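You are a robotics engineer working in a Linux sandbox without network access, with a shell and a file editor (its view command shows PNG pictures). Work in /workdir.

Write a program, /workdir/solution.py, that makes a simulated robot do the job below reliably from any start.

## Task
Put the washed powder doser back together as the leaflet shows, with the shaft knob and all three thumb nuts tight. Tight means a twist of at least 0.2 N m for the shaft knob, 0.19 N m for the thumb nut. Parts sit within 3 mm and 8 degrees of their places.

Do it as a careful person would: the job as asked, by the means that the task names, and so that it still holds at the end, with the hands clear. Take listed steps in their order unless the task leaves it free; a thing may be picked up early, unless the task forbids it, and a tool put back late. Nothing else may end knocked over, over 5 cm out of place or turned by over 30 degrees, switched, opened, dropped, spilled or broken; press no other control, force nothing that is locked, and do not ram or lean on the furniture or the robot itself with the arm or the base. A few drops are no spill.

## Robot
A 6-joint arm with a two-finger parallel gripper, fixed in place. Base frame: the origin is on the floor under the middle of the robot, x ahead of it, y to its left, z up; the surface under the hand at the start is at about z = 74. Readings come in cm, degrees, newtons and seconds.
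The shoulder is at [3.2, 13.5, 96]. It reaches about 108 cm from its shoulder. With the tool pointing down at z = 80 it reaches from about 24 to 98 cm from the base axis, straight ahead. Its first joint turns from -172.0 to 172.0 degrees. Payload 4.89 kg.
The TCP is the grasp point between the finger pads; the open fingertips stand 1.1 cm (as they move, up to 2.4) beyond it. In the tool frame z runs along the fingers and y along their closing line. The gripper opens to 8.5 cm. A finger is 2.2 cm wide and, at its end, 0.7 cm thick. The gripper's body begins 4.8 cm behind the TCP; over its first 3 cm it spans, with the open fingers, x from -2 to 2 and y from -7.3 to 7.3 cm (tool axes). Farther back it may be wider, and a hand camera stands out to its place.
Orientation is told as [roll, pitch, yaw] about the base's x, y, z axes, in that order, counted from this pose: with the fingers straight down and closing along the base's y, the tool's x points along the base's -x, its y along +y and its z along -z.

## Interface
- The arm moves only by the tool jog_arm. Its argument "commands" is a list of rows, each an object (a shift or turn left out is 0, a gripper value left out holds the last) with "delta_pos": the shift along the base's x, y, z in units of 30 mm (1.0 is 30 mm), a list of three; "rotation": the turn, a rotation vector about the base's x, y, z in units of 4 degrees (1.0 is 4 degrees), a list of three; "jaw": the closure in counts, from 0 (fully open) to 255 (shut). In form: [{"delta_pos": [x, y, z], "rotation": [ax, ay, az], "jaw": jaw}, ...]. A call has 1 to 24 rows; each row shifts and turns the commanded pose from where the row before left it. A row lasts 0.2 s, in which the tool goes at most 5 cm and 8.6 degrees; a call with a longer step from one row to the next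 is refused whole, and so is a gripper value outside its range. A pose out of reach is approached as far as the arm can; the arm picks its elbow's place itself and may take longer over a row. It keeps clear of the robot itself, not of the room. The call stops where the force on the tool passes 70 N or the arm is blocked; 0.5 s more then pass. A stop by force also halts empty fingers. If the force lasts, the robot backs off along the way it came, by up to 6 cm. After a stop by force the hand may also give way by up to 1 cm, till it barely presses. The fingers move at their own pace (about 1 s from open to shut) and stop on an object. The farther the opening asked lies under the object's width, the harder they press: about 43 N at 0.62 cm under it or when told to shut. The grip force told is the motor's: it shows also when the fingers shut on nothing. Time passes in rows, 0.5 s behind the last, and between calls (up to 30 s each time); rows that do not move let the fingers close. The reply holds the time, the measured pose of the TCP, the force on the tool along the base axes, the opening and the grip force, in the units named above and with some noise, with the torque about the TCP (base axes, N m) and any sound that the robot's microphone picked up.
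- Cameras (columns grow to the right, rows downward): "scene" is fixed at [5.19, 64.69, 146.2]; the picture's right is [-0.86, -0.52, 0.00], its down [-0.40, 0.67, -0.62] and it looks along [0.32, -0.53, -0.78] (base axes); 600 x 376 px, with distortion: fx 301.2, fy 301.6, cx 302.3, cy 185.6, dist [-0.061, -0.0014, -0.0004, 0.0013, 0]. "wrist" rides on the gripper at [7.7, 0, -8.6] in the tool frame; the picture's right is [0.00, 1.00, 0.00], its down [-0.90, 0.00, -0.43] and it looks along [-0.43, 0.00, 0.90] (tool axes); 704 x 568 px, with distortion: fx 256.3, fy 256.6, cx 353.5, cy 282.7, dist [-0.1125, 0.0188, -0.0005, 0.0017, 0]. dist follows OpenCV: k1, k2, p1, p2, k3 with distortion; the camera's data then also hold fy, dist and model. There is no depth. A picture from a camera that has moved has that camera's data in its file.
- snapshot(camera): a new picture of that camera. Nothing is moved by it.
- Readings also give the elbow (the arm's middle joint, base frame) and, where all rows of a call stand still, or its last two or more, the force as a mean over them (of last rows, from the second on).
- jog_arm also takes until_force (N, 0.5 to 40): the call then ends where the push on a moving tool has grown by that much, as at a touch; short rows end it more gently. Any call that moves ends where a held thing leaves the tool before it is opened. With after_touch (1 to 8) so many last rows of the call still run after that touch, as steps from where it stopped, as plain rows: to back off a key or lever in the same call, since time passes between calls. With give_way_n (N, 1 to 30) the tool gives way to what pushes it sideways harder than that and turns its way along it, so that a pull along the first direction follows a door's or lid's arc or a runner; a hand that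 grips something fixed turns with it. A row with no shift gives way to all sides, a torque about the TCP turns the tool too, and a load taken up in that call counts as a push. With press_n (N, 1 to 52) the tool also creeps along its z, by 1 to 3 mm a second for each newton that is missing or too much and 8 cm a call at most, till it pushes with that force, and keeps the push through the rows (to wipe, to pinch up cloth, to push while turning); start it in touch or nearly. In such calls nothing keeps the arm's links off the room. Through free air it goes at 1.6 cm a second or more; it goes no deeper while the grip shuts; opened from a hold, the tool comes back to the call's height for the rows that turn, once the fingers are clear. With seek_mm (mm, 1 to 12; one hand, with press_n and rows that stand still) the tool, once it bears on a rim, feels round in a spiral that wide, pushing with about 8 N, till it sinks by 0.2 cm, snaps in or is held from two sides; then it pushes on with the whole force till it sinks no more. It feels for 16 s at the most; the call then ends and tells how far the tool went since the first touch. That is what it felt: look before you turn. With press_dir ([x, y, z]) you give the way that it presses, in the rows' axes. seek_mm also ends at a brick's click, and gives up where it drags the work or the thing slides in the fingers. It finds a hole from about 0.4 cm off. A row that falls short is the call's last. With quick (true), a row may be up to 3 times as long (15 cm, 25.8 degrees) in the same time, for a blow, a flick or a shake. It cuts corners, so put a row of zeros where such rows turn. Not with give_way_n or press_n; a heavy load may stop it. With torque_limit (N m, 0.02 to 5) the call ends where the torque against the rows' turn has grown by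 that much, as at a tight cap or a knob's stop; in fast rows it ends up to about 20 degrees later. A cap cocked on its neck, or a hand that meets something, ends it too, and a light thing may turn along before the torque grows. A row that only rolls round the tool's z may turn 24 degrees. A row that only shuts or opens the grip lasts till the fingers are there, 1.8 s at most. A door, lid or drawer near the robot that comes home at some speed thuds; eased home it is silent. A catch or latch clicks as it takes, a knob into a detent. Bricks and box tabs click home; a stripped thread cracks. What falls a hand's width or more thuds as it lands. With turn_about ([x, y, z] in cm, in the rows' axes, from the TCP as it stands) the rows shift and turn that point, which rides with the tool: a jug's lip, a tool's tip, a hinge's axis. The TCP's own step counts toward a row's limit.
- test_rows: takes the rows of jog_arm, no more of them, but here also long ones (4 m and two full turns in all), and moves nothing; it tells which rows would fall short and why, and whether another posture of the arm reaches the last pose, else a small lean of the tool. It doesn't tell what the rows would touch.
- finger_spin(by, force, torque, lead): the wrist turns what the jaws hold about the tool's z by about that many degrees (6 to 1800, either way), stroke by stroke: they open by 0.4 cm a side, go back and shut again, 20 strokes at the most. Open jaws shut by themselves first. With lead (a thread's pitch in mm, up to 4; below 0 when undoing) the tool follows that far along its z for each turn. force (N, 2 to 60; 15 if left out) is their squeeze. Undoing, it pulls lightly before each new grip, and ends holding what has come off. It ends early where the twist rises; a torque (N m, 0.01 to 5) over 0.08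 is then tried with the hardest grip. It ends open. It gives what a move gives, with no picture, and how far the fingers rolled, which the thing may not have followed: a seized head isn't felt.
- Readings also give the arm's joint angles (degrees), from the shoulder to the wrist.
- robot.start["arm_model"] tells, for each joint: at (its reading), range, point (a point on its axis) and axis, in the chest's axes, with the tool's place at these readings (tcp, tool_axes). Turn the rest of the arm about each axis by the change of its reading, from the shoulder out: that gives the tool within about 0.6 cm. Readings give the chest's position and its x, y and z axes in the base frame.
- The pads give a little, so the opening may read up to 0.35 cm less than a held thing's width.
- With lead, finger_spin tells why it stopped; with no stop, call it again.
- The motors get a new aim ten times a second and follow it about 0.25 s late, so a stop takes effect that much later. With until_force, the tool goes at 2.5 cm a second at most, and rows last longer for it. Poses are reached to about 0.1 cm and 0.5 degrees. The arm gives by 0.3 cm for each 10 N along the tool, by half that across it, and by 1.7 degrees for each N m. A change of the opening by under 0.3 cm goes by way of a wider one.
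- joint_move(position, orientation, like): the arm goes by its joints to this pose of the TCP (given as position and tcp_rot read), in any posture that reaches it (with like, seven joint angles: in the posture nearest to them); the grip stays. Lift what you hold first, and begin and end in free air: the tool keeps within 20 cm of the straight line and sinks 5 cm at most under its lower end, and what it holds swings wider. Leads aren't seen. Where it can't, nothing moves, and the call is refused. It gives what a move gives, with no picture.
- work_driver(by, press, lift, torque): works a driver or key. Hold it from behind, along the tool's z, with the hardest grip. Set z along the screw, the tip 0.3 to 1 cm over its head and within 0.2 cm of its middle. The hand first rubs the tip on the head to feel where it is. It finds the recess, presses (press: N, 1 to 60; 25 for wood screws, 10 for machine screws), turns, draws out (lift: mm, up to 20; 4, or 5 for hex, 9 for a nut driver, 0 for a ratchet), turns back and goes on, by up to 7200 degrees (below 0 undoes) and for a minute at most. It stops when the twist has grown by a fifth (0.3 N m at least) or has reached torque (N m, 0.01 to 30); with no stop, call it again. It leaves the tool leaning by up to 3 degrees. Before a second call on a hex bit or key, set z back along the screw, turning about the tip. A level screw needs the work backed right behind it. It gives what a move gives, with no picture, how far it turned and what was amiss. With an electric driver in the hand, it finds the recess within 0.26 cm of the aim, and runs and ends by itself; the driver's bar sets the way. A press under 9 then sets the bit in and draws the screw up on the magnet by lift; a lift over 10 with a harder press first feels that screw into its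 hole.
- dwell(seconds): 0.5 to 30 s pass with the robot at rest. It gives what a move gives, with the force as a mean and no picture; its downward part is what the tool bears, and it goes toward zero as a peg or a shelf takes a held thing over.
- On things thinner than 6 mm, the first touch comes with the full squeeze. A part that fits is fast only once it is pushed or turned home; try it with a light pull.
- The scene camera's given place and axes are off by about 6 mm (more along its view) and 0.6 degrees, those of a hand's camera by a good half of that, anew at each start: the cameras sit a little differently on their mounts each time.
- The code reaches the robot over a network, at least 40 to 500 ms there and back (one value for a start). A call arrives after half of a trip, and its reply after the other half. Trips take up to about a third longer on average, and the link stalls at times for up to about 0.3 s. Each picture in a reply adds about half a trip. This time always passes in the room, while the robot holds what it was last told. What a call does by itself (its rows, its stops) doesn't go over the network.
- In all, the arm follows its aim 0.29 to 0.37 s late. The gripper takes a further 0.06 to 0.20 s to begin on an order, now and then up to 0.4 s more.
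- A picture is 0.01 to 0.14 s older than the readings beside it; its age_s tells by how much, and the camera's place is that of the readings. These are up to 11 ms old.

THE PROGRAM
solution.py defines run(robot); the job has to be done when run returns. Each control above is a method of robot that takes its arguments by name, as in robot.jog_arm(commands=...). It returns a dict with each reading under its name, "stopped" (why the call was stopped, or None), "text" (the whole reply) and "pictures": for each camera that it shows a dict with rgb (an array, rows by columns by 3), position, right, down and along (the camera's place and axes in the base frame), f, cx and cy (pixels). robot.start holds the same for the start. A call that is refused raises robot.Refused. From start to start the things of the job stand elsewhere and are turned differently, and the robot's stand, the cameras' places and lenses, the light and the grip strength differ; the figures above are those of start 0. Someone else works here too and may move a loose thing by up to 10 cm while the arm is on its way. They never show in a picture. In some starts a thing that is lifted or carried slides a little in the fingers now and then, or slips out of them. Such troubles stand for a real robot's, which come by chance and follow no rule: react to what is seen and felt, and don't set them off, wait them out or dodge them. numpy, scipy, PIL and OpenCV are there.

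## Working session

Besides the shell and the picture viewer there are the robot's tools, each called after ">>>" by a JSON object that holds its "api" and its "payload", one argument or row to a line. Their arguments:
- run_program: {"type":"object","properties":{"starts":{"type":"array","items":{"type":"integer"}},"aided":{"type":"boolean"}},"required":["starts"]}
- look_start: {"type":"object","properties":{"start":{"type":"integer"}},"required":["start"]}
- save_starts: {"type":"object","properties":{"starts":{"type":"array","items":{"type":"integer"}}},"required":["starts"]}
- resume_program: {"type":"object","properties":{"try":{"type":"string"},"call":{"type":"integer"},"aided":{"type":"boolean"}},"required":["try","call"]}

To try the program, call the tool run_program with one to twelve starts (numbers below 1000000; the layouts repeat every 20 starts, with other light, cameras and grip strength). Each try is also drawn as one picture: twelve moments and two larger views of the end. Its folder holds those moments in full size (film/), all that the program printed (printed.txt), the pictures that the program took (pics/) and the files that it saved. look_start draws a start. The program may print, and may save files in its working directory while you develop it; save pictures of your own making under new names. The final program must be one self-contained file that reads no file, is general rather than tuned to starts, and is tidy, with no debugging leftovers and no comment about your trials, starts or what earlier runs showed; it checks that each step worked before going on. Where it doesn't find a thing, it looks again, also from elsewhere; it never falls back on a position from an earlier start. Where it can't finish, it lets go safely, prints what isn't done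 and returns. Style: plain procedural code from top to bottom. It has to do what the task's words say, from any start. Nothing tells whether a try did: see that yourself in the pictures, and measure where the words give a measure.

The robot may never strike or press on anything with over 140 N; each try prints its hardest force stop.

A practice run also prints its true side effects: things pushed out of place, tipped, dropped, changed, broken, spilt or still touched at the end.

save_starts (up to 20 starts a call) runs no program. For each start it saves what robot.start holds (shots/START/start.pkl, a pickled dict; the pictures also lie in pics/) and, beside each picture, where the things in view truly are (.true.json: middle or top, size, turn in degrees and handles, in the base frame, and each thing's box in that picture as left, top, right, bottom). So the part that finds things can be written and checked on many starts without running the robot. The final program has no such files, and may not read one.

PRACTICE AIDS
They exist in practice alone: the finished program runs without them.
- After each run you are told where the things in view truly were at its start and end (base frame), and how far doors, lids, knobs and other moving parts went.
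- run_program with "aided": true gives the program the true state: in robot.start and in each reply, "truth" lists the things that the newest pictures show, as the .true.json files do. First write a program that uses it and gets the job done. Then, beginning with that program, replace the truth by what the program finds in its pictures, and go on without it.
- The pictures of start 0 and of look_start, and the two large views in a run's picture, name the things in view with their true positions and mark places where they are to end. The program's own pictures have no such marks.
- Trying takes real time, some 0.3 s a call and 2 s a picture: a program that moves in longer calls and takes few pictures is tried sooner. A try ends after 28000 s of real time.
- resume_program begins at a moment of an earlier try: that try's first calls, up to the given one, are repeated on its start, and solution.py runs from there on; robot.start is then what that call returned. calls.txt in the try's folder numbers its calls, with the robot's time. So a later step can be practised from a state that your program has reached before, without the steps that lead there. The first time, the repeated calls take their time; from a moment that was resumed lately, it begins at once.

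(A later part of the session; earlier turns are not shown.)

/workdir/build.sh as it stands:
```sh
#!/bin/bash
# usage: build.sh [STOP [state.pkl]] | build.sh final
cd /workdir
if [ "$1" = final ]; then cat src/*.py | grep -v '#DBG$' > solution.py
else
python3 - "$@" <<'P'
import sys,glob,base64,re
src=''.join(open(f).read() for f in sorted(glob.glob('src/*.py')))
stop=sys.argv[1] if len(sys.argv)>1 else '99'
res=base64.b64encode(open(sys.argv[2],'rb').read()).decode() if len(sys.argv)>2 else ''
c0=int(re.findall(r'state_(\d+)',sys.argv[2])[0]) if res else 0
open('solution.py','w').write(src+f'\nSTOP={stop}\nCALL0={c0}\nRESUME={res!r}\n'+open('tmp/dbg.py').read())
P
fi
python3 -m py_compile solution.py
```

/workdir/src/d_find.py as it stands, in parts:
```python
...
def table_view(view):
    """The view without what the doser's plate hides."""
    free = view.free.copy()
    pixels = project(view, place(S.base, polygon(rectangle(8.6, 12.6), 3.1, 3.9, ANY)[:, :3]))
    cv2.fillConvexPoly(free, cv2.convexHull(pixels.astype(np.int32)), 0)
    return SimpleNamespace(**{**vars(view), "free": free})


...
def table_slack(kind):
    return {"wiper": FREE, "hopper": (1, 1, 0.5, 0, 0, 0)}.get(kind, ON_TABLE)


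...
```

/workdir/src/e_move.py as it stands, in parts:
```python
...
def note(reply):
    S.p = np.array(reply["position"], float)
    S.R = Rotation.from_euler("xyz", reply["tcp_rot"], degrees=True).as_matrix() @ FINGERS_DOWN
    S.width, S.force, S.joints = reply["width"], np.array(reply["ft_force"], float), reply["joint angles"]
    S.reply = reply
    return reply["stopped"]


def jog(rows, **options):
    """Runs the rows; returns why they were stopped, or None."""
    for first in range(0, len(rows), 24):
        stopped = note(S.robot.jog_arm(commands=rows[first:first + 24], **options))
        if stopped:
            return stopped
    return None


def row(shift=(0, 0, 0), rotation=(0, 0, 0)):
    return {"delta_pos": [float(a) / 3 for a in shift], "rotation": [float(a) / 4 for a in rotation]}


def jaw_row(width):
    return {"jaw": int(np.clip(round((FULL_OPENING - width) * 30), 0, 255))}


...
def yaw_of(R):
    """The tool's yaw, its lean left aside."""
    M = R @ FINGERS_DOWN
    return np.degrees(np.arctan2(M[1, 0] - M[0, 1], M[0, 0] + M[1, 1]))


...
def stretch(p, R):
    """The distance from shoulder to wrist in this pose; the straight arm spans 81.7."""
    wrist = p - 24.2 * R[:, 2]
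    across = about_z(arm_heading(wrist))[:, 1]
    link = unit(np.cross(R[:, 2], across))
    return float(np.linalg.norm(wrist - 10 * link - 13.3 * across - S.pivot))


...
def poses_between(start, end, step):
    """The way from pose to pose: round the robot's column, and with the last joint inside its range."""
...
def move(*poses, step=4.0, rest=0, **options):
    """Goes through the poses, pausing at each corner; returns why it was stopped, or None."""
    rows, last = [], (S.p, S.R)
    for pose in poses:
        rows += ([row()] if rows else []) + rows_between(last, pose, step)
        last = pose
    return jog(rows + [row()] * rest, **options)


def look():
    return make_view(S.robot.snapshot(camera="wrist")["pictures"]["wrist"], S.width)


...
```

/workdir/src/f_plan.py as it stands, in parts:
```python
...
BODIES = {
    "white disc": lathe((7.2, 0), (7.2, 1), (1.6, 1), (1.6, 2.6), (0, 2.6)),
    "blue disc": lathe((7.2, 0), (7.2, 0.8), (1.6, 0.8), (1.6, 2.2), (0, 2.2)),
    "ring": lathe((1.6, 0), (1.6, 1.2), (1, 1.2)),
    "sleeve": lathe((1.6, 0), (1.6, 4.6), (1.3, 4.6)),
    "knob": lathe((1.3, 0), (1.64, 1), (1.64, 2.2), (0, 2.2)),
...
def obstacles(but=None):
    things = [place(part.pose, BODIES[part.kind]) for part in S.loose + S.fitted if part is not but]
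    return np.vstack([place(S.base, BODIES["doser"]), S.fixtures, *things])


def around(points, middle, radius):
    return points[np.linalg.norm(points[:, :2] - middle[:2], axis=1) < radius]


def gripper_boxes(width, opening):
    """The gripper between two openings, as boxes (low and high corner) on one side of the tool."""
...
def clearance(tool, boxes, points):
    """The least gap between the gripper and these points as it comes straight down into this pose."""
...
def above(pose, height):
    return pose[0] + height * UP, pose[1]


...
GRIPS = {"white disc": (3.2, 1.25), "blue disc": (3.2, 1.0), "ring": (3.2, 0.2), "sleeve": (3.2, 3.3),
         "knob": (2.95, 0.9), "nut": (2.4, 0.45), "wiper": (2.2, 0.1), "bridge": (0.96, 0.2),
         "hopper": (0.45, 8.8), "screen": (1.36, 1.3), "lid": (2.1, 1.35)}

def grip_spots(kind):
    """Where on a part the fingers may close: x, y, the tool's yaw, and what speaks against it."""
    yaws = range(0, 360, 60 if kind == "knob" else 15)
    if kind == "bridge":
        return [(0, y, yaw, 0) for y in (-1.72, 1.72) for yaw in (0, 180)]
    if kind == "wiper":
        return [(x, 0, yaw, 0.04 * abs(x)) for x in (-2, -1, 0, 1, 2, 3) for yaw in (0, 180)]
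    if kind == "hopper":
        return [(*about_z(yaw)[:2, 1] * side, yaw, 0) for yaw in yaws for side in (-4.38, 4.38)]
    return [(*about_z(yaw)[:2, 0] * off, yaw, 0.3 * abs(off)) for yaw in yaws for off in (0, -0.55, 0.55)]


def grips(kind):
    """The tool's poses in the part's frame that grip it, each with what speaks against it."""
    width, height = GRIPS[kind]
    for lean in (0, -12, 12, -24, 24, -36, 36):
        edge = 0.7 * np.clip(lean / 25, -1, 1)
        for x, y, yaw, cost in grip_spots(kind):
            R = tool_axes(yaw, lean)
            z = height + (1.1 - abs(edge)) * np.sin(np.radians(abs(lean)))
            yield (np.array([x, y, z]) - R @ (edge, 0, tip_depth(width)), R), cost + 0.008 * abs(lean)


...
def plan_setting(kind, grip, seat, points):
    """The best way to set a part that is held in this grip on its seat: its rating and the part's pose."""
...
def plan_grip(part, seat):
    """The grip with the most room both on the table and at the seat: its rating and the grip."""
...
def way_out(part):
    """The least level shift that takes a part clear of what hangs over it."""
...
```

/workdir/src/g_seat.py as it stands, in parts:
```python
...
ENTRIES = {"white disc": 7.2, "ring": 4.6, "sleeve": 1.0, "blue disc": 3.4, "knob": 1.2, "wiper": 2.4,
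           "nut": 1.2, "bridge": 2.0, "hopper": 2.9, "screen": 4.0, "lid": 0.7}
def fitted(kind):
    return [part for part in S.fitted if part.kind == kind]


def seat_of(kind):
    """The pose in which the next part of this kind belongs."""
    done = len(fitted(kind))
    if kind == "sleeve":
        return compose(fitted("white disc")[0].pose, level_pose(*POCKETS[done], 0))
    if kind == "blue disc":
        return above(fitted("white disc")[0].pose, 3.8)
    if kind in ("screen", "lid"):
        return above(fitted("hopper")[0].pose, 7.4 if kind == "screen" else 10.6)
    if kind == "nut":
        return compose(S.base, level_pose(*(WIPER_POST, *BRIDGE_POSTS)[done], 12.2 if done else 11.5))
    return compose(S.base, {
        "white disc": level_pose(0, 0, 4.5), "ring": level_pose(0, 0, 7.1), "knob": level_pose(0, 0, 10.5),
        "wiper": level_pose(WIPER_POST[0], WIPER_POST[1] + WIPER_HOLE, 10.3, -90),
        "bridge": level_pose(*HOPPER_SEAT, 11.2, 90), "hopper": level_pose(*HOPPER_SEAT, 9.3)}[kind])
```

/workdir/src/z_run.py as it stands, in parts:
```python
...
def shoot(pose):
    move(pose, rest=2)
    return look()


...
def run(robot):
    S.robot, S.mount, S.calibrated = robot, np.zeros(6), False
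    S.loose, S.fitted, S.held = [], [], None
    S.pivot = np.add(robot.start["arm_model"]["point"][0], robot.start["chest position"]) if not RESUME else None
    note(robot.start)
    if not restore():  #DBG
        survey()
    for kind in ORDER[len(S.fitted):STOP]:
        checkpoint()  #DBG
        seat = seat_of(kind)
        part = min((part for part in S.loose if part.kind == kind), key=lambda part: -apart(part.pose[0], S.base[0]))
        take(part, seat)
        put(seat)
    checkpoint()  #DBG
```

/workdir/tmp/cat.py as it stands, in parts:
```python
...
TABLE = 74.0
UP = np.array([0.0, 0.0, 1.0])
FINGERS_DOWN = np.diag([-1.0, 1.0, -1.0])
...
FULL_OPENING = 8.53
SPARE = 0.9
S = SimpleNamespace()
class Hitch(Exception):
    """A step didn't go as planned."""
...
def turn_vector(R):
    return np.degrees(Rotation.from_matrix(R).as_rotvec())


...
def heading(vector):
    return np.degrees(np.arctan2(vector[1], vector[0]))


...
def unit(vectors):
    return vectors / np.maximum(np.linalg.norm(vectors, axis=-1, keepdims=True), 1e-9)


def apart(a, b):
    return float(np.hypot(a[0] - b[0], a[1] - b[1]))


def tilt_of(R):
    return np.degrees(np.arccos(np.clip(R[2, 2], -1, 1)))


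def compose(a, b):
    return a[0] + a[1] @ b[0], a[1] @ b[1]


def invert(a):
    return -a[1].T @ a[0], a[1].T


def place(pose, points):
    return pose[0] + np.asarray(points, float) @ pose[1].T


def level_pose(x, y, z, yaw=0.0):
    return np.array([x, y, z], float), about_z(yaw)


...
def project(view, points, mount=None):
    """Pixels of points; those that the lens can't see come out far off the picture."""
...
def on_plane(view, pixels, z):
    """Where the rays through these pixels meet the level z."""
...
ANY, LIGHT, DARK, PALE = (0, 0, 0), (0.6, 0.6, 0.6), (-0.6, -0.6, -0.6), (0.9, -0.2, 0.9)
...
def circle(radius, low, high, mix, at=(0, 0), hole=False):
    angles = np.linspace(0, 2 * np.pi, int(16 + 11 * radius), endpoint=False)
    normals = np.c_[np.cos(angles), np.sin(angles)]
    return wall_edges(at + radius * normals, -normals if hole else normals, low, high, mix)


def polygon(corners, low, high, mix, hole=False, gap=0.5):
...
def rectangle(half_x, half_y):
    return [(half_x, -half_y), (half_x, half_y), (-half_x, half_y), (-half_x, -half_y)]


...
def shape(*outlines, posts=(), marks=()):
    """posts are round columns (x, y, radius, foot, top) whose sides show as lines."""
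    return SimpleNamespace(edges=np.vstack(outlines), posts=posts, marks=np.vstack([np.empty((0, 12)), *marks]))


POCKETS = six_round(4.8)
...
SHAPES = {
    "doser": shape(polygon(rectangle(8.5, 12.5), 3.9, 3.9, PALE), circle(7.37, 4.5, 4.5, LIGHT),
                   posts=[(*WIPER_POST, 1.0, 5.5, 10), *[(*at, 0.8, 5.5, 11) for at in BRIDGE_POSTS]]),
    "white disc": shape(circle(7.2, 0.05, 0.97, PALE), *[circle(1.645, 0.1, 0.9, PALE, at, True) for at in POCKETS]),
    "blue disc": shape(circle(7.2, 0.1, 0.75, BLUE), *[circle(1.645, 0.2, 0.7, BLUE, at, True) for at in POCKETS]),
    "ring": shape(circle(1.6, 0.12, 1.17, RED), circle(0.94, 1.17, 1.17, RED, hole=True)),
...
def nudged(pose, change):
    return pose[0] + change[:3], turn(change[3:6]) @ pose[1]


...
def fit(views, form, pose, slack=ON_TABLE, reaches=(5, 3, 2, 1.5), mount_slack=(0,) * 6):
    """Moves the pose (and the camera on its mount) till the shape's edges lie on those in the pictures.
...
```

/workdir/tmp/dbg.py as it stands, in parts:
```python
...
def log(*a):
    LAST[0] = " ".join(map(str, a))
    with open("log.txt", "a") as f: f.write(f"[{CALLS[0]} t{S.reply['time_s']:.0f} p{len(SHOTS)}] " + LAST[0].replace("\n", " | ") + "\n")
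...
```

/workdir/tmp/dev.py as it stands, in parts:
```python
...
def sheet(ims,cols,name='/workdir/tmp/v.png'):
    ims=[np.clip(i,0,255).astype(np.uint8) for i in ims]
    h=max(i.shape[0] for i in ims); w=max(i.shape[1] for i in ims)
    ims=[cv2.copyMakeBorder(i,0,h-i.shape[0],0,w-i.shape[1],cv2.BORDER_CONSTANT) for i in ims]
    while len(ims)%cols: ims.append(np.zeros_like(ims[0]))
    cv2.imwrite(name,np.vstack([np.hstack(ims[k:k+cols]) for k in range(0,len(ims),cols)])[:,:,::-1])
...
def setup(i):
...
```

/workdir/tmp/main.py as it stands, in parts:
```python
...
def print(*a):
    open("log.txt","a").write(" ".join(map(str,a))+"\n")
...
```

View /workdir/start0/pics/000_scene.png

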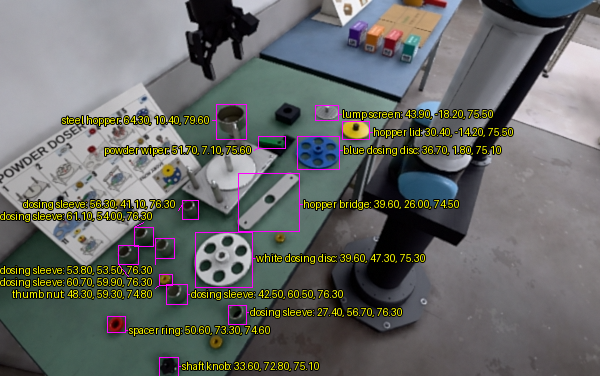

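```bash
cd /workdir && python3 - <<'P'
import re
def sub(f,a,b,cnt=1):
    s=open(f).read(); assert a in s,(f,a); open(f,'w').write(s.replace(a,b,cnt))
sub('src/d_find.py','''    free = view.free.copy()
    pixels = project(view, place(S.base, polygon(rectangle(8.6, 12.6), 3.1, 3.9, ANY)[:, :3]))
    cv2.fillConvexPoly(free, cv2.convexHull(pixels.astype(np.int32)), 0)
    return SimpleNamespace(**{**vars(view), "free": free})
''','''    rows, columns = view.free.shape
    pixels, free = 8.0 * np.stack(np.meshgrid(range(columns // 8 + 2), range(rows // 8 + 2)), -1), view.free
    for z in (3.1, 3.9):
        local = place(invert(S.base), on_plane(view, pixels, TABLE + z))
        outside = (np.abs(local[:, :2]) - (8.6, 12.6)).max(1).reshape(pixels.shape[:2])
        free = free * (cv2.warpAffine(outside, 8.0 * np.eye(2, 3), (columns, rows)) > 0)
    return SimpleNamespace(**{**vars(view), "free": free})
''')
sub('src/e_move.py','''def jog(rows, **options):
    """Runs the rows; returns why they were stopped, or None."""
    for first in range(0, len(rows), 24):
        stopped = note(S.robot.jog_arm(commands=rows[first:first + 24], **options))
        if stopped:
            return stopped
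    return None
''','''def aim_anew():
    S.aim, S.checks = (S.p, S.R), 1


def jog(rows, **options):
    """Runs the rows and keeps count of the commanded pose; returns why they were stopped, or None."""
    for first in range(0, len(rows), 24):
        stopped = note(S.robot.jog_arm(commands=rows[first:first + 24], **options))
        for step in rows[first:first + 24]:
            S.aim = nudged(S.aim, np.r_[step["delta_pos"], step["rotation"]] * (3, 3, 3, 4, 4, 4))
        if stopped or "press_n" in options or "give_way_n" in options:
            aim_anew()
        if stopped:
            return stopped
    return None


def steady():
    """Sets the count of the commanded pose right by a reading in free air, which scatters around it."""
    error = np.r_[S.p - S.aim[0], turn_vector(S.R @ S.aim[1].T)]
    log("steady", error.round(2), S.checks)  #DBG
    S.checks = 1 if np.abs(error[:3]).max() > 0.35 or np.abs(error[3:]).max() > 1.5 else min(S.checks + 1, 5)
    S.aim = nudged(S.aim, error / S.checks)
''')
sub('src/e_move.py','''    return {"jaw": int(np.clip(round((FULL_OPENING - width) * 30), 0, 255))}''','''    return {**row(), "jaw": int(np.clip(round((FULL_OPENING - width) * 30), 0, 255))}''')
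sub('src/e_move.py','rows, last = [], (S.p, S.R)','rows, last = [], S.aim')
sub('src/g_seat.py','''"white disc": level_pose(0, 0, 4.5), "ring": level_pose(0, 0, 7.1), "knob": level_pose(0, 0, 10.5),''','''"white disc": level_pose(0, 0, 4.6), "ring": level_pose(0, 0, 7.2), "knob": level_pose(0, 0, 10.6),''')
sub('src/f_plan.py','''    for lean in (0, -12, 12, -24, 24, -36, 36):''','''    for lean in (0,) if kind in SCREWED else (0, -12, 12, -24, 24, -36, 36):''')
sub('src/f_plan.py','''for yaw in yaws for off in (0, -0.55, 0.55)]''','''for yaw in yaws
            for off in ((0,) if kind in SCREWED else (0, -0.55, 0.55))]''')
sub('src/f_plan.py','''def grip_spots(kind):''','''SCREWED = ("knob", "nut")


def grip_spots(kind):''')
P
cat > src/h_hand.py <<'P'
# ---------------------------------------------------------------- getting about

def pulled_in(pose):
    """The pose, drawn toward the robot till it is in reach."""
    p, R = pose
    while stretch(p, R) > 80.8 and apart(p, S.pivot) > 40:
        p = p + 0.3 * unit((S.pivot - p) * [1, 1, 0])
    return p, R


def hang(R):
    """How far the fingertips or what they hold reach under the TCP."""
    if S.held is None:
        return 3.0
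    return max(3.0, -(place(invert(S.grip), BODIES[S.held.kind]) @ R.T)[:, 2].min())


def travel(goal):
    """Goes to the goal over the top of everything on the table, and comes to rest there."""
    start, corners = S.aim, []
    if apart(S.p, goal[0]) > 1.5 or np.linalg.norm(turn_vector(goal[1] @ S.R.T)) > 8:
        top = max([TABLE + 13.2] + [place(part.pose, BODIES[part.kind])[:, 2].max() for part in S.fitted])
        height = top + 1.5 + max(hang(S.R), hang(goal[1]))
        boxes, tall = gripper_boxes(0, S.width), S.fixtures[S.fixtures[:, 2] > TABLE + 10]
        for height in np.arange(height, max(height, TABLE + 32) + 4, 4):
            ends = [pulled_in(above(pose, max(0, height - pose[0][2]))) for pose in (start, goal)]
            if all(clearance(pose, boxes, around(tall, pose[0], 20)) > 1 for pose in poses_between(*ends, 3)[1:-1]):
                break
        corners = [pose for pose, end in zip(ends, (start, goal)) if pose[0][2] > end[0][2] + 0.3]
    stopped = move(*corners, goal, rest=2)
    if stopped:
        raise Hitch(f"the arm was stopped: {stopped}")
    steady()


def lower(depth, force, pace=0.5):
    """Sinks straight down by depth, or till it meets this force."""
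    count, (p, R), checks = max(1, int(np.ceil(depth / pace))), S.aim, S.checks
    stopped = jog([row((0, 0, -depth / count))] * count, until_force=force)
    if stopped:
        S.aim, S.checks = (np.r_[p[:2], S.p[2]], R), checks
    return stopped


def open_to(width):
    if abs(S.width - width) > 0.1:
        jog([jaw_row(width)])


# ---------------------------------------------------------------- taking a part

def height_of(kind):
    return BODIES[kind][:, 2].max()


def remeasure(part, views):
    """Measures a loose part anew; False if it isn't where it was."""
    if height_of(part.kind) < 4:
        views = [table_view(view) for view in views]
    pose, _, support, count = fit(views, SHAPES[part.kind], part.pose, table_slack(part.kind), (7, 4, 2.5, 1.5))
    log("remeasure", part.kind, (pose[0] - part.pose[0]).round(2), turn_vector(pose[1] @ part.pose[1].T).round(1), round(support, 2), count)  #DBG
    if support > 0.4:
        part.pose = pose
    return support > 0.4


def in_tool(view):
    """The view with its camera told in the tool's frame."""
    origin, axes = compose(invert(view.tool), (view.origin, view.axes))
    return SimpleNamespace(**{**vars(view), "origin": origin, "axes": axes})


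def take(part, seat):
    """Grips a loose part and lifts it clear."""
    kind, views = part.kind, []
    width, height = GRIPS[kind]
    rating, grip = plan_grip(part, seat)
    log("take", kind, part.pose[0].round(1), "rating", round(rating, 2), "grip", grip[0].round(2), round(yaw_of(grip[1])), round(tilt_of(grip[1] @ FINGERS_DOWN)))  #DBG
    clear = height_of(kind) - height
    for rise in (clear + 11, clear + 2.5):
        travel(pulled_in(above(compose(part.pose, grip), rise)))
        open_to(width + SPARE)
        views.append(look())
        if not remeasure(part, views[::-1]):
            raise Hitch(f"the {kind} is no longer where it was")
    tool = compose(part.pose, grip)
    travel(above(tool, clear + 0.6))
    stopped = lower(S.aim[0][2] - tool[0][2], 6)
    log("down", bool(stopped), (S.p - tool[0]).round(2), S.force)  #DBG
    jog([jaw_row(0)])
    jog([row()] * 2)
    log("shut", S.width, S.reply["finger_force"], (S.p - tool[0]).round(2), S.force)  #DBG
    view = look()
    remeasure(part, [view])
    S.held, S.grip = part, compose(invert(part.pose), view.tool)
    log("grip", (S.grip[0] - grip[0]).round(2), turn_vector(S.grip[1] @ grip[1].T).round(1))  #DBG
    shift = way_out(part)
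    if shift.any():
        log("way out", shift.round(1))  #DBG
        move(above(S.aim, 0.3), (S.aim[0] + 0.3 * UP + shift, S.aim[1]), step=0.8)
    move(above(S.aim, 3.5), step=1.2, rest=2)
    log("lifted", S.width, S.force, S.reply["wrist_torque"])  #DBG
    S.loose = [other for other in S.loose if other is not part]


def check_in_hand(view):
    pose, _, support, count = fit([in_tool(view)], SHAPES[S.held.kind], invert(S.grip), (0.3, 0.3, 0.3, 0, 3, 3), (7, 4, 2.5, 1.5))
    log("in hand", (pose[0] - invert(S.grip)[0]).round(3), turn_vector(pose[1] @ S.grip[1]).round(2), round(support, 2), count, "w", S.width)  #DBG


# ---------------------------------------------------------------- fitting it

def measure_stack(views):
    """Measures how the white disc is turned, by its empty pockets and the sleeves in the others."""
    disc, filled = fitted("white disc")[0], len(fitted("sleeve"))
    form = shape(*[circle(1.645, 0.1, 0.9, PALE, at, True) for at in POCKETS[filled:]],
                 *[circle(radius, 4.57, 4.57, LIGHT, at, radius < 1.5) for at in POCKETS[:filled] for radius in (1.6, 1.37)])
    pose, _, support, count = fit(views, form, disc.pose, (0.1, 0.1, 0, 0, 0, 3), (5, 3, 2, 1.5))
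    log("stack", place(invert(S.base), pose[0]).round(2), round(heading(pose[1][:, 0]) - heading(S.base[1][:, 0]), 2), round(support, 2), count)  #DBG
    if support > 0.4:
        disc.pose = disc.pose[0], pose[1]


def put(seat):
    part, kind = S.held, S.held.kind
    rating, seat = plan_setting(kind, S.grip, seat, around(obstacles(), seat[0], 22))
    tool = compose(seat, S.grip)
    log("put", kind, round(rating, 2), seat[0].round(2))  #DBG
    travel(above(tool, ENTRIES[kind] + 1.6))
    check_in_hand(look())
    travel(above(tool, ENTRIES[kind] + 0.7))
    stopped = lower(ENTRIES[kind] + 1.2, 4 if kind in SCREWED else 8, 0.3)
    log("lowered", bool(stopped), (S.p - tool[0]).round(2), S.force, S.reply["wrist_torque"])  #DBG
    if kind in SCREWED:
        look()
        for _ in range(3):
            reply = S.robot.finger_spin(by=1800, force=20, torque=0.3, lead=1.25)
            note(reply)
            aim_anew()
            log("spin", (S.p - tool[0]).round(2), reply["stopped"], reply["text"][:500])  #DBG
            look()
            if S.p[2] - tool[0][2] < 0.3:
                break
    else:
        if S.p[2] - tool[0][2] > 0.2:
            look()
            stopped = lower(S.p[2] - tool[0][2] + 0.8, 16, 0.15)
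            log("pushed", bool(stopped), (S.p - tool[0]).round(2), S.force, S.reply["wrist_torque"])  #DBG
        if S.p[2] - tool[0][2] > 0.2:
            jog([row()] * 3, press_n=12, seek_mm=3, press_dir=[0, 0, -1])
            log("seek", (S.p - tool[0]).round(2), S.force, S.reply["text"][:400])  #DBG
        look()
        open_to(GRIPS[kind][0] + 0.55)
    part.pose, S.held = seat, None
    S.fitted.append(part)
    move(pulled_in(above(S.aim, 7)), step=1.5, rest=2)
    steady()
    view = look()
    pose, _, support, count = fit([view], SHAPES[kind], seat, (0.3, 0.3, 0.3, 0, 0, 3), (7, 4, 2.5, 1.5))
    log("seated", (pose[0] - seat[0]).round(2), turn_vector(pose[1] @ seat[1].T).round(2), round(support, 2), count)  #DBG
    if kind == "white disc":
        part.pose = seat_of(kind)
    if kind in ("white disc", "ring", "sleeve"):
        measure_stack([view])


P
python3 - <<'P'
def sub(f,a,b,cnt=1):
    s=open(f).read(); assert a in s,(f,a); open(f,'w').write(s.replace(a,b,cnt))
sub('/workdir/src/z_run.py','''    note(robot.start)
''','''    note(robot.start)
    aim_anew()
''')
sub('/workdir/src/z_run.py','''    move(pose, rest=2)
    return look()''','''    move(pose, rest=2)
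    steady()
    return look()''')
P
cat > tmp/t13.py <<'P'
exec(open('/workdir/tmp/dev.py').read())
views,T=setup(0)
t=time.time(); tv=[table_view(v) for v in views]; print(time.time()-t, tv[0].free.dtype)
sheet([cv2.resize(v.image*(0.4+0.6*v.free[...,None]),None,fx=.5,fy=.5) for v in tv[:12]],4)
P
OMP_NUM_THREADS=1 python3 tmp/t13.py; ./build.sh
```

```text
0.17518186569213867 float32
```

View /workdir/tmp/v.png

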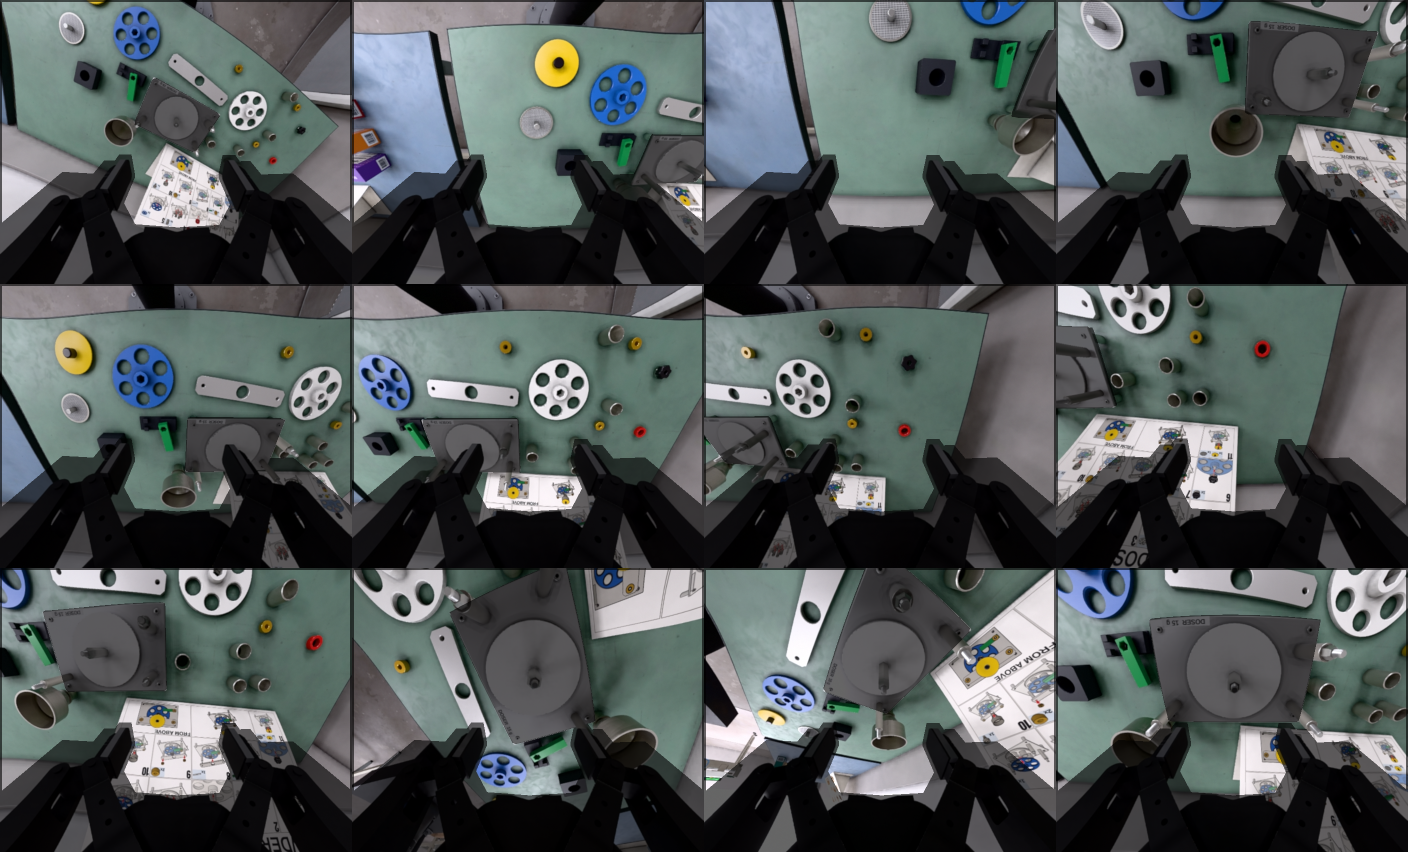

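>>> {"api": "run_program", "payload": {
  "starts": [0,4,7,13]
}}

```text
start 0: the program ran to its end; ended at 436 s after 251 calls; force stops 0; side effects: none; picture: runs/010_start0/film.png
truly, at the start (base frame, cm): white dosing disc middle [39.6, 47.3, 75.3], turned -94.0 degrees; blue dosing disc middle [36.7, 1.8, 75.1], turned 87.0 degrees; dosing sleeve middle [27.4, 56.7, 76.3], turned 74.0 degrees; dosing sleeve middle [42.5, 60.5, 76.3], turned 53.0 degrees; dosing sleeve middle [61.1, 54.0, 76.3], turned -167.0 degrees; dosing sleeve middle [53.8, 53.5, 76.3], turned -54.0 degrees; dosing sleeve middle [56.3, 41.1, 76.3], turned 133.0 degrees; dosing sleeve middle [60.7, 59.9, 76.3], turned -114.0 degrees; spacer ring middle [50.6, 73.3, 74.6], turned 169.0 degrees; powder wiper middle [51.7, 7.1, 75.6], turned 11.0 degrees; hopper bridge middle [39.6, 26.0, 74.5], turned -98.0 degrees; steel hopper middle [64.3, 10.4, 79.6], turned -153.0 degrees; lump screen middle [43.9, -18.2, 75.5], turned -1.0 degrees; hopper lid middle [30.4, -14.2, 75.5], turned 2.0 degrees; shaft knob middle [33.6, 72.8, 75.1], turned 75.0 degrees; thumb nut middle [48.3, 59.3, 74.8], turned 4.0 degrees
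truly, at the end (base frame, cm): blue dosing disc middle [54.0, 25.0, 83.5], turned 150.0 degrees; dosing sleeve middle [58.8, 25.1, 80.9], turned 30.0 degrees; hopper bridge middle [39.6, 26.0, 74.5], turned -98.0 degrees; steel hopper middle [64.3, 10.4, 79.6], turned -153.0 degrees; lump screen middle [43.9, -18.2, 75.5], turned -1.0 degrees; hopper lid middle [30.4, -14.2, 75.5], turned 2.0 degrees; thumb nut middle [48.3, 59.3, 74.8], turned 4.0 degrees; thumb nut middle [30.0, 35.1, 74.8], turned -145.0 degrees; thumb nut middle [28.1, 58.4, 74.8], turned -117.0 degrees
Traceback (most recent call last):
  File "solution.py", line 1184, in run
    try: _run(Spy(robot))
         ~~~~^^^^^^^^^^^^
  File "solution.py", line 1145, in run
    take(part, seat)
    ~~~~^^^^^^^^^^^^
  File "solution.py", line 1017, in take
    raise Hitch(f"the {kind} is no longer where it was")
<run_path>.Hitch: the nut is no longer where it was

start 4: the program ran to its end; ended at 250 s after 141 calls; force stops 0; side effects: none; picture: runs/010_start4/film.png
truly, at the start (base frame, cm): white dosing disc middle [35.7, 39.1, 75.3], turned -68.0 degrees; blue dosing disc middle [35.4, -3.8, 75.1], turned 8.0 degrees; dosing sleeve middle [65.3, 53.1, 76.3], turned -155.0 degrees; dosing sleeve middle [65.0, 36.8, 76.3], turned -173.0 degrees; dosing sleeve middle [44.9, 54.3, 76.3], turned 68.0 degrees; dosing sleeve middle [64.7, 23.1, 76.3], turned 32.0 degrees; dosing sleeve middle [63.0, 46.8, 76.3], turned -168.0 degrees; dosing sleeve middle [54.1, 62.5, 76.3], turned -157.0 degrees; spacer ring middle [50.6, 42.3, 74.6], turned -14.0 degrees; powder wiper middle [31.5, -19.5, 75.1], turned -75.0 degrees; hopper bridge middle [36.1, 14.6, 74.5], turned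 0.0 degrees; steel hopper middle [78.1, 1.0, 79.6], turned -81.0 degrees; lump screen middle [61.6, -35.8, 75.5], turned 0.0 degrees; hopper lid middle [33.6, -33.0, 75.5], turned -42.0 degrees; shaft knob middle [47.6, 60.0, 75.1], turned 170.0 degrees; thumb nut middle [34.2, 24.6, 74.8], turned -159.0 degrees
truly, at the end (base frame, cm): white dosing disc middle [54.0, 15.0, 79.9], turned -90.0 degrees; blue dosing disc middle [35.4, -3.8, 75.1], turned 8.0 degrees; dosing sleeve middle [51.7, 19.1, 80.9], turned 144.0 degrees; dosing sleeve middle [65.0, 36.8, 76.3], turned -173.0 degrees; dosing sleeve middle [56.5, 19.1, 80.9], turned 97.0 degrees; dosing sleeve middle [64.7, 23.1, 76.3], turned 32.0 degrees; dosing sleeve middle [61.8, 60.6, 75.6], turned 177.0 degrees; dosing sleeve middle [58.9, 15.0, 80.9], turned 159.0 degrees; spacer ring middle [54.0, 15.0, 81.8], turned -44.0 degrees; powder wiper middle [31.5, -19.5, 75.1], turned -75.0 degrees; hopper bridge middle [36.1, 14.6, 74.5], turned 0.0 degrees; steel hopper middle [78.1, 1.0, 79.6], turned -81.0 degrees; lump screen middle [61.6, -35.8, 75.5], turned 0.0 degrees; hopper lid middle [33.6, -33.0, 75.5], turned -42.0 degrees; shaft knob middle [47.6, 60.0, 75.1], turned 170.0 degrees; thumb nut middle [34.2, 24.6, 74.8], turned -159.0 degrees
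 line 1146, in run
    put(seat)
    ~~~^^^^^^
  File "solution.py", line 1061, in put
    travel(above(tool, ENTRIES[kind] + 1.6))
    ~~~~~~^^^^^^^^^^^^^^^^^^^^^^^^^^^^^^^^^^
  File "solution.py", line 964, in travel
    raise Hitch(f"the arm was stopped: {stopped}")
<run_path>.Hitch: the arm was stopped: stopped in row 8: the held thing left the tool; the commanded pose is now the measured one

start 7: the program ran to its end; ended at 616 s after 232 calls; force stops 0; side effects: none; picture: runs/010_start7/film.png
truly, at the start (base frame, cm): white dosing disc middle [58.8, -7.4, 75.3], turned -145.0 degrees; blue dosing disc middle [18.4, -36.0, 75.1], turned -144.0 degrees; dosing sleeve middle [62.3, -20.9, 76.3], turned 139.0 degrees; dosing sleeve middle [71.8, 17.3, 76.3], turned 144.0 degrees; dosing sleeve middle [79.1, -3.8, 76.3], turned -156.0 degrees; dosing sleeve middle [68.9, -16.4, 76.3], turned 156.0 degrees; dosing sleeve middle [70.5, -25.1, 76.3], turned 99.0 degrees; dosing sleeve middle [56.9, 7.9, 76.3], turned 67.0 degrees; spacer ring middle [73.5, -0.2, 74.6], turned 156.0 degrees; powder wiper middle [45.5, -49.5, 75.1], turned 52.0 degrees; hopper bridge middle [43.6, -23.6, 74.5], turned -141.0 degrees; steel hopper middle [38.4, -62.4, 79.6], turned 131.0 degrees; lump screen middle [13.1, -54.6, 75.5], turned 116.0 degrees; hopper lid middle [25.9, -20.4, 75.5], turned -159.0 degrees; shaft knob middle [83.8, 2.5, 75.1], turned -97.0 degrees; thumb nut middle [43.9, -8.9, 74.8], turned 45.0 degrees
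truly, at the end (base frame, cm): white dosing disc middle [52.3, -31.1, 79.9], turned 164.0 degrees; blue dosing disc middle [52.3, -31.1, 83.5], turned -136.0 degrees; dosing sleeve middle [51.0, -35.8, 80.9], turned -11.0 degrees; dosing sleeve middle [55.7, -34.6, 80.9], turned 99.0 degrees; dosing sleeve middle [48.9, -27.7, 80.9], turned 171.0 degrees; dosing sleeve middle [47.6, -32.3, 80.9], turned 10.0 degrees; powder wiper middle [45.5, -49.5, 75.1], turned 52.0 degrees; hopper bridge middle [43.6, -23.6, 74.5], turned -141.0 degrees; steel hopper middle [38.4, -62.4, 79.6], turned 131.0 degrees; lump screen middle [13.1, -54.6, 75.5], turned 116.0 degrees; hopper lid middle [25.9, -20.4, 75.5], turned -159.0 degrees; thumb nut middle [43.9, -8.9, 74.8], turned 45.0 degrees; thumb nut middle [64.8, 14.4, 74.8], turned -103.0 degrees; thumb nut middle [68.1, 5.7, 74.8], turned 6.0 degrees; wiper rest middle [33.2, -41.7, 74.8], turned -135.0 degrees; hopper holder middle [29.3, -55.5, 75.7], turned -135.0 degrees
Traceback (most recent call last):
  File "solution.py", line 1184, in run
    try: _run(Spy(robot))
         ~~~~^^^^^^^^^^^^
  File "solution.py", line 1145, in run
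    take(part, seat)
    ~~~~^^^^^^^^^^^^
  File "solution.py", line 1017, in take
    raise Hitch(f"the {kind} is no longer where it was")
<run_path>.Hitch: the wiper is no longer where it was

start 13: the program ran to its end; ended at 634 s after 248 calls; force stops 0; side effects: none; picture: runs/010_start13/film.png
truly, at the start (base frame, cm): white dosing disc middle [60.5, 4.7, 75.3], turned -134.0 degrees; blue dosing disc middle [29.3, -27.1, 75.1], turned 136.0 degrees; dosing sleeve middle [82.3, -11.4, 76.3], turned -48.0 degrees; dosing sleeve middle [71.8, -15.2, 76.3], turned -48.0 degrees; dosing sleeve middle [82.3, 13.5, 76.3], turned 0.0 degrees; dosing sleeve middle [83.1, 0.5, 76.3], turned 82.0 degrees; dosing sleeve middle [69.1, -4.0, 76.3], turned -113.0 degrees; dosing sleeve middle [66.5, 15.2, 76.3], turned -67.0 degrees; spacer ring middle [87.4, 20.6, 74.6], turned -160.0 degrees; powder wiper middle [43.2, -32.8, 75.7], turned 41.0 degrees; hopper bridge middle [43.3, -10.3, 74.5], turned -111.0 degrees; steel hopper middle [38.8, -56.2, 80.2], turned -124.0 degrees; lump screen middle [48.6, -47.6, 75.5], turned 43.0 degrees; hopper lid middle [20.3, -48.2, 75.5], turned 137.0 degrees; shaft knob middle [89.6, -5.6, 75.1], turned 41.0 degrees; thumb nut middle [78.0, 16.4, 74.8], turned -132.0 degrees
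truly, at the end (base frame, cm): white dosing disc middle [59.4, -24.1, 79.9], turned -135.0 degrees; blue dosing disc middle [59.4, -24.1, 83.5], turned 165.0 degrees; dosing sleeve middle [56.0, -20.7, 80.9], turned -63.0 degrees; dosing sleeve middle [58.2, -28.8, 80.9], turned 177.0 degrees; dosing sleeve middle [62.8, -27.4, 80.9], turned -46.0 degrees; dosing sleeve middle [60.6, -19.5, 80.9], turned 22.0 degrees; dosing sleeve middle [54.8, -25.3, 80.9], turned -68.0 degrees; dosing sleeve middle [64.1, -22.8, 80.9], turned -23.0 degrees; powder wiper middle [61.4, -16.2, 84.5], turned -136.0 degrees; hopper bridge middle [43.3, -10.3, 74.5], turned -111.0 degrees; steel hopper middle [38.8, -56.2, 80.2], turned -124.0 degrees; lump screen middle [48.6, -47.6, 75.5], turned 43.0 degrees; hopper lid middle [20.3, -48.2, 75.5], turned 137.0 degrees; shaft knob middle [59.4, -24.0, 85.7], turned -26.0 degrees; thumb nut middle [78.0, 16.4, 74.8], turned -132.0 degrees; thumb nut middle [98.8, 6.3, 74.8], turned -130.0 degrees
, in run
    take(part, seat)
    ~~~~^^^^^^^^^^^^
  File "solution.py", line 1010, in take
    log("take", kind, part.pose[0].round(1), "rating", round(rating, 2), "grip", grip[0].round(2), round(yaw_of(grip[1])), round(tilt_of(grip[1] @ FINGERS_DOWN)))  #DBG
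                                                                                 ~~~~^^^
TypeError: 'NoneType' object is not subscriptable
```

```bash
cd /workdir && grep -v -e steady -e remeasure runs/010_start0/log.txt | cut -c1-200 | tail -n +3 | grep -v -e ' grip \[' -e lifted -e ' down ' -e CHECKP -e ' shut '; grep -e steady runs/010_start0/log.txt | cut -d' ' -f5- | head -60 | tail -30
```

```text
[40 t94 p17] put white disc 0.49 [54.01 25.   78.6 ]
[42 t98 p18] in hand [-0.002 -0.012 -0.005] [-0.   -0.07  0.11] 0.57 193 w 3.17
[45 t107 p18] lowered True [ 0.01 -0.02  0.04] [-2.5  0.7  1. ] [-0.01, -0.08, -0.02]
[49 t111 p20] seated [ 0.03 -0.01  0.01] [0.   0.   0.21] 0.83 266
[49 t111 p20] stack [ 0.03 -0.01  4.6 ] 0.22 0.82 192
[60 t131 p23] put ring 0.22 [54.01 25.   81.2 ]
[62 t136 p24] in hand [-0.006 -0.012  0.003] [ 0.   -1.8  -0.01] 0.81 47 w 3.18
[64 t142 p24] lowered True [ 0.01 -0.03 -0.01] [ 0.4 -0.6 -0.2] [0.03, 0.02, 0.01]
[68 t146 p26] seated [ 0.09  0.01 -0.12] [0. 0. 0.] 0.44 59
[68 t146 p26] stack [ 0.03 -0.01  4.6 ] 0.1 0.78 197
[79 t161 p29] put sleeve 0.5 [58.81 25.01 78.6 ]
[81 t166 p30] in hand [-0.024  0.014 -0.329] [ 0.   -2.24 -0.02] 0.57 37 w 3.08
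[83 t170 p30] lowered True [-0.06 -0.01  0.02] [-0.8  0.6 -0.7] [0.04, -0.06, 0.0]
[87 t174 p32] seated [-0.04  0.01  0.03] [ 0.  0. -0.] 0.7 64
[87 t174 p32] stack [-0.   0.   4.6] 0.41 0.73 234
[98 t190 p35] put sleeve 0.47 [56.38 29.17 78.6 ]
[100 t194 p36] in hand [-0.024  0.028 -0.054] [ 0.   -0.57  0.01] 0.7 38 w 3.17
[102 t198 p36] lowered True [-0.02  0.02  0.03] [-0.4  0.  -0.6] [-0.07, -0.03, -0.02]
[106 t202 p38] seated [-0.09  0.07 -0.06] [0. 0. 0.] 0.73 64
[106 t202 p38] stack [-0.02  0.    4.6 ] 1.06 0.66 264
[117 t217 p41] put sleeve 0.48 [51.53 29.11 78.6 ]
[119 t222 p42] in hand [ 0.01  -0.029 -0.104] [ 0.   -0.6  -0.01] 0.74 39 w 3.17
[121 t226 p42] lowered True [0.06 0.11 0.04] [-0.8  0.7 -0.1] [0.04, -0.01, -0.02]
[125 t229 p44] seated [ 0.1   0.05 -0.  ] [0. 0. 0.] 0.78 64
[125 t229 p44] stack [0.02 0.   4.6 ] 0.4 0.84 224
[136 t244 p47] put sleeve 0.49 [49.21 24.96 78.6 ]
[138 t249 p48] in hand [-0.019  0.024 -0.083] [ 0.   -0.84 -0.  ] 0.81 37 w 3.11
[140 t253 p48] lowered True [-0.08  0.02  0.03] [0.3 0.6 1.4] [0.0, -0.02, -0.03]
[144 t256 p50] seated [-0.03  0.04 -0.04] [0. 0. 0.] 0.81 64
[144 t256 p50] stack [-0.    0.02  4.6 ] 0.5 0.74 216
[155 t272 p53] put sleeve 0.46 [51.65 20.82 78.6 ]
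[157 t276 p54] in hand [-0.013 -0.001 -0.083] [-0.   -0.74  0.  ] 0.54 38 w 3.17
[159 t280 p54] lowered True [-0.03 -0.02  0.02] [0.6 0.1 0.8] [0.01, 0.0, 0.0]
[163 t284 p56] seated [-0.05  0.01 -0.02] [ 0.  0. -0.] 0.58 64
[163 t284 p56] stack [-0.   0.   4.6] 0.24 0.7 223
[174 t300 p59] put sleeve 0.35 [56.44 20.85 78.6 ]
[177 t306 p60] in hand [-0.052 -0.193 -0.069] [ 0.    0.14 -0.39] 0.35 42 w 3.12
[179 t310 p60] lowered True [-0.01  0.05  0.  ] [0.  0.  0.5] [0.01, 0.05, 0.0]
[183 t314 p62] seated [ 0.02 -0.06 -0.  ] [0. 0. 0.] 0.54 64
[183 t314 p62] stack [-0.04 -0.02  4.6 ] 0.28 0.47 383
[194 t329 p65] put blue disc 0.44 [54.01 25.   82.4 ]
[196 t333 p66] in hand [0.013 0.008 0.014] [-0.    0.1  -0.04] 0.76 186 w 3.18
[198 t338 p66] lowered True [0.04 0.11 1.65] [ 0.  -1.9 -0.5] [-0.12, 0.01, -0.03]
[200 t342 p67] pushed True [0.02 0.01 0.04] [-1.4 -5.2  2. ] [-0.07, 0.02, 0.03]
[204 t346 p69] seated [-0.   -0.01  0.13] [0.   0.   0.56] 0.87 230
[214 t361 p72] put knob 0.5 [54.01 25.   84.6 ]
[216 t366 p73] in hand [ 0.012 -0.001 -0.014] [ 0.    0.2  -0.12] 0.9 30 w 3.29
[218 t370 p73] lowered True [-0.01 -0.05  0.81] [ 0.1 -3.3 -5.7] [-0.07, -0.01, 0.03]
[222 t394 p75] spin [0.35 0.04 0.81] the jaws are shut, and hold nothing time_s: 394.3 | position: [54.45, 25.1, 88.72] | tcp_rot: [0.0, 0.5, 44.3] | ft_force: [0.6, 0.3, -0.7] | mean force: [0.02, 0.
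[224 t397 p76] spin [0.35 0.04 0.81] the jaws are shut, and hold nothing time_s: 396.8 | position: [54.45, 25.1, 88.72] | tcp_rot: [0.0, 0.5, 44.3] | ft_force: [-0.1, 0.0, -0.3] | mean force: [0.02, -
[227 t399 p78] seated [ 0.32 -0.04  0.05] [0.   0.   0.17] 0.17 48
[238 t414 p81] put wiper 0.44 [50.   31.94 84.3 ]
[240 t419 p82] in hand [-0.045 -0.023  0.073] [-0.   -0.34  0.14] 0.83 73 w 2.3
[242 t424 p82] lowered True [0.01 0.04 0.1 ] [-0.6 -0.5 -0.8] [-0.03, 0.02, 0.04]
[246 t427 p84] seated [ 0.01 -0.12 -0.15] [0.   0.   0.11] 0.85 110
[251 t436 p86] EXC Traceback (most recent call last): |   File "solution.py", line 1184, in run |     try: _run(Spy(robot)) |          ~~~~^^^^^^^^^^^^ |   File "solution.py", line 1145, in run |     
[-0.16 -0.15  0.01  0.14  0.21  0.11] 5
[ 0.09 -0.02  0.01  0.14  0.07  0.09] 5
[-0.16  0.17  0.15 -0.07  0.07 -0.2 ] 5
[-0.13 -0.16  0.08  0.    0.14 -0.2 ] 5
[-0.14 -0.05  0.06  0.    0.14 -0.2 ] 5
[-0.08  0.1  -0.11  0.2  -0.12 -0.1 ] 5
[-0.07  0.08 -0.07  0.2  -0.12 -0.1 ] 5
[ 0.06  0.04 -0.01 -0.03 -0.04 -0.08] 5
[-0.03  0.02 -0.23  0.07  0.21 -0.1 ] 5
[-0.11  0.05  0.04  0.07  0.21 -0.1 ] 5
[-0.09 -0.02  0.03  0.07  0.21 -0.1 ] 5
[ 0.06  0.18  0.18 -0.3   0.1   0.1 ] 5
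[ 0.07  0.2   0.15 -0.3   0.1   0.1 ] 5
[ 0.08  0.07 -0.01 -0.24  0.08  0.08] 5
[ 0.04  0.05 -0.04 -0.19  0.12  0.3 ] 5
[ 0.18  0.07  0.09 -0.14  0.04  0.2 ] 5
[-0.04  0.02  0.15 -0.14  0.04  0.2 ] 5
[-0.1   0.22 -0.17  0.19 -0.19 -0.12] 5
[-0.05  0.12 -0.03  0.19 -0.19 -0.12] 5
[-0.02 -0.09 -0.12 -0.05  0.19 -0.09] 5
[ 0.03 -0.16  0.03 -0.14 -0.14 -0.  ] 5
[ 0.14 -0.03 -0.09 -0.14 -0.14 -0.  ] 5
[ 0.05 -0.04  0.02 -0.07 -0.21 -0.  ] 5
[-0.22 -0.03 -0.04  0.12  0.18 -0.12] 5
[-0.03 -0.06 -0.02  0.12  0.18 -0.12] 5
[-0.08  0.08  0.05 -0.3  -0.16 -0.1 ] 5
[-0.1  -0.09  0.15 -0.04  0.13  0.08] 5
[ 0.01 -0.12 -0.22  0.01  0.22  0.06] 5
[ 0.03 -0.01 -0.06  0.01  0.22  0.06] 5
[-0.19  0.11  0.01 -0.15  0.03  0.03] 5
```

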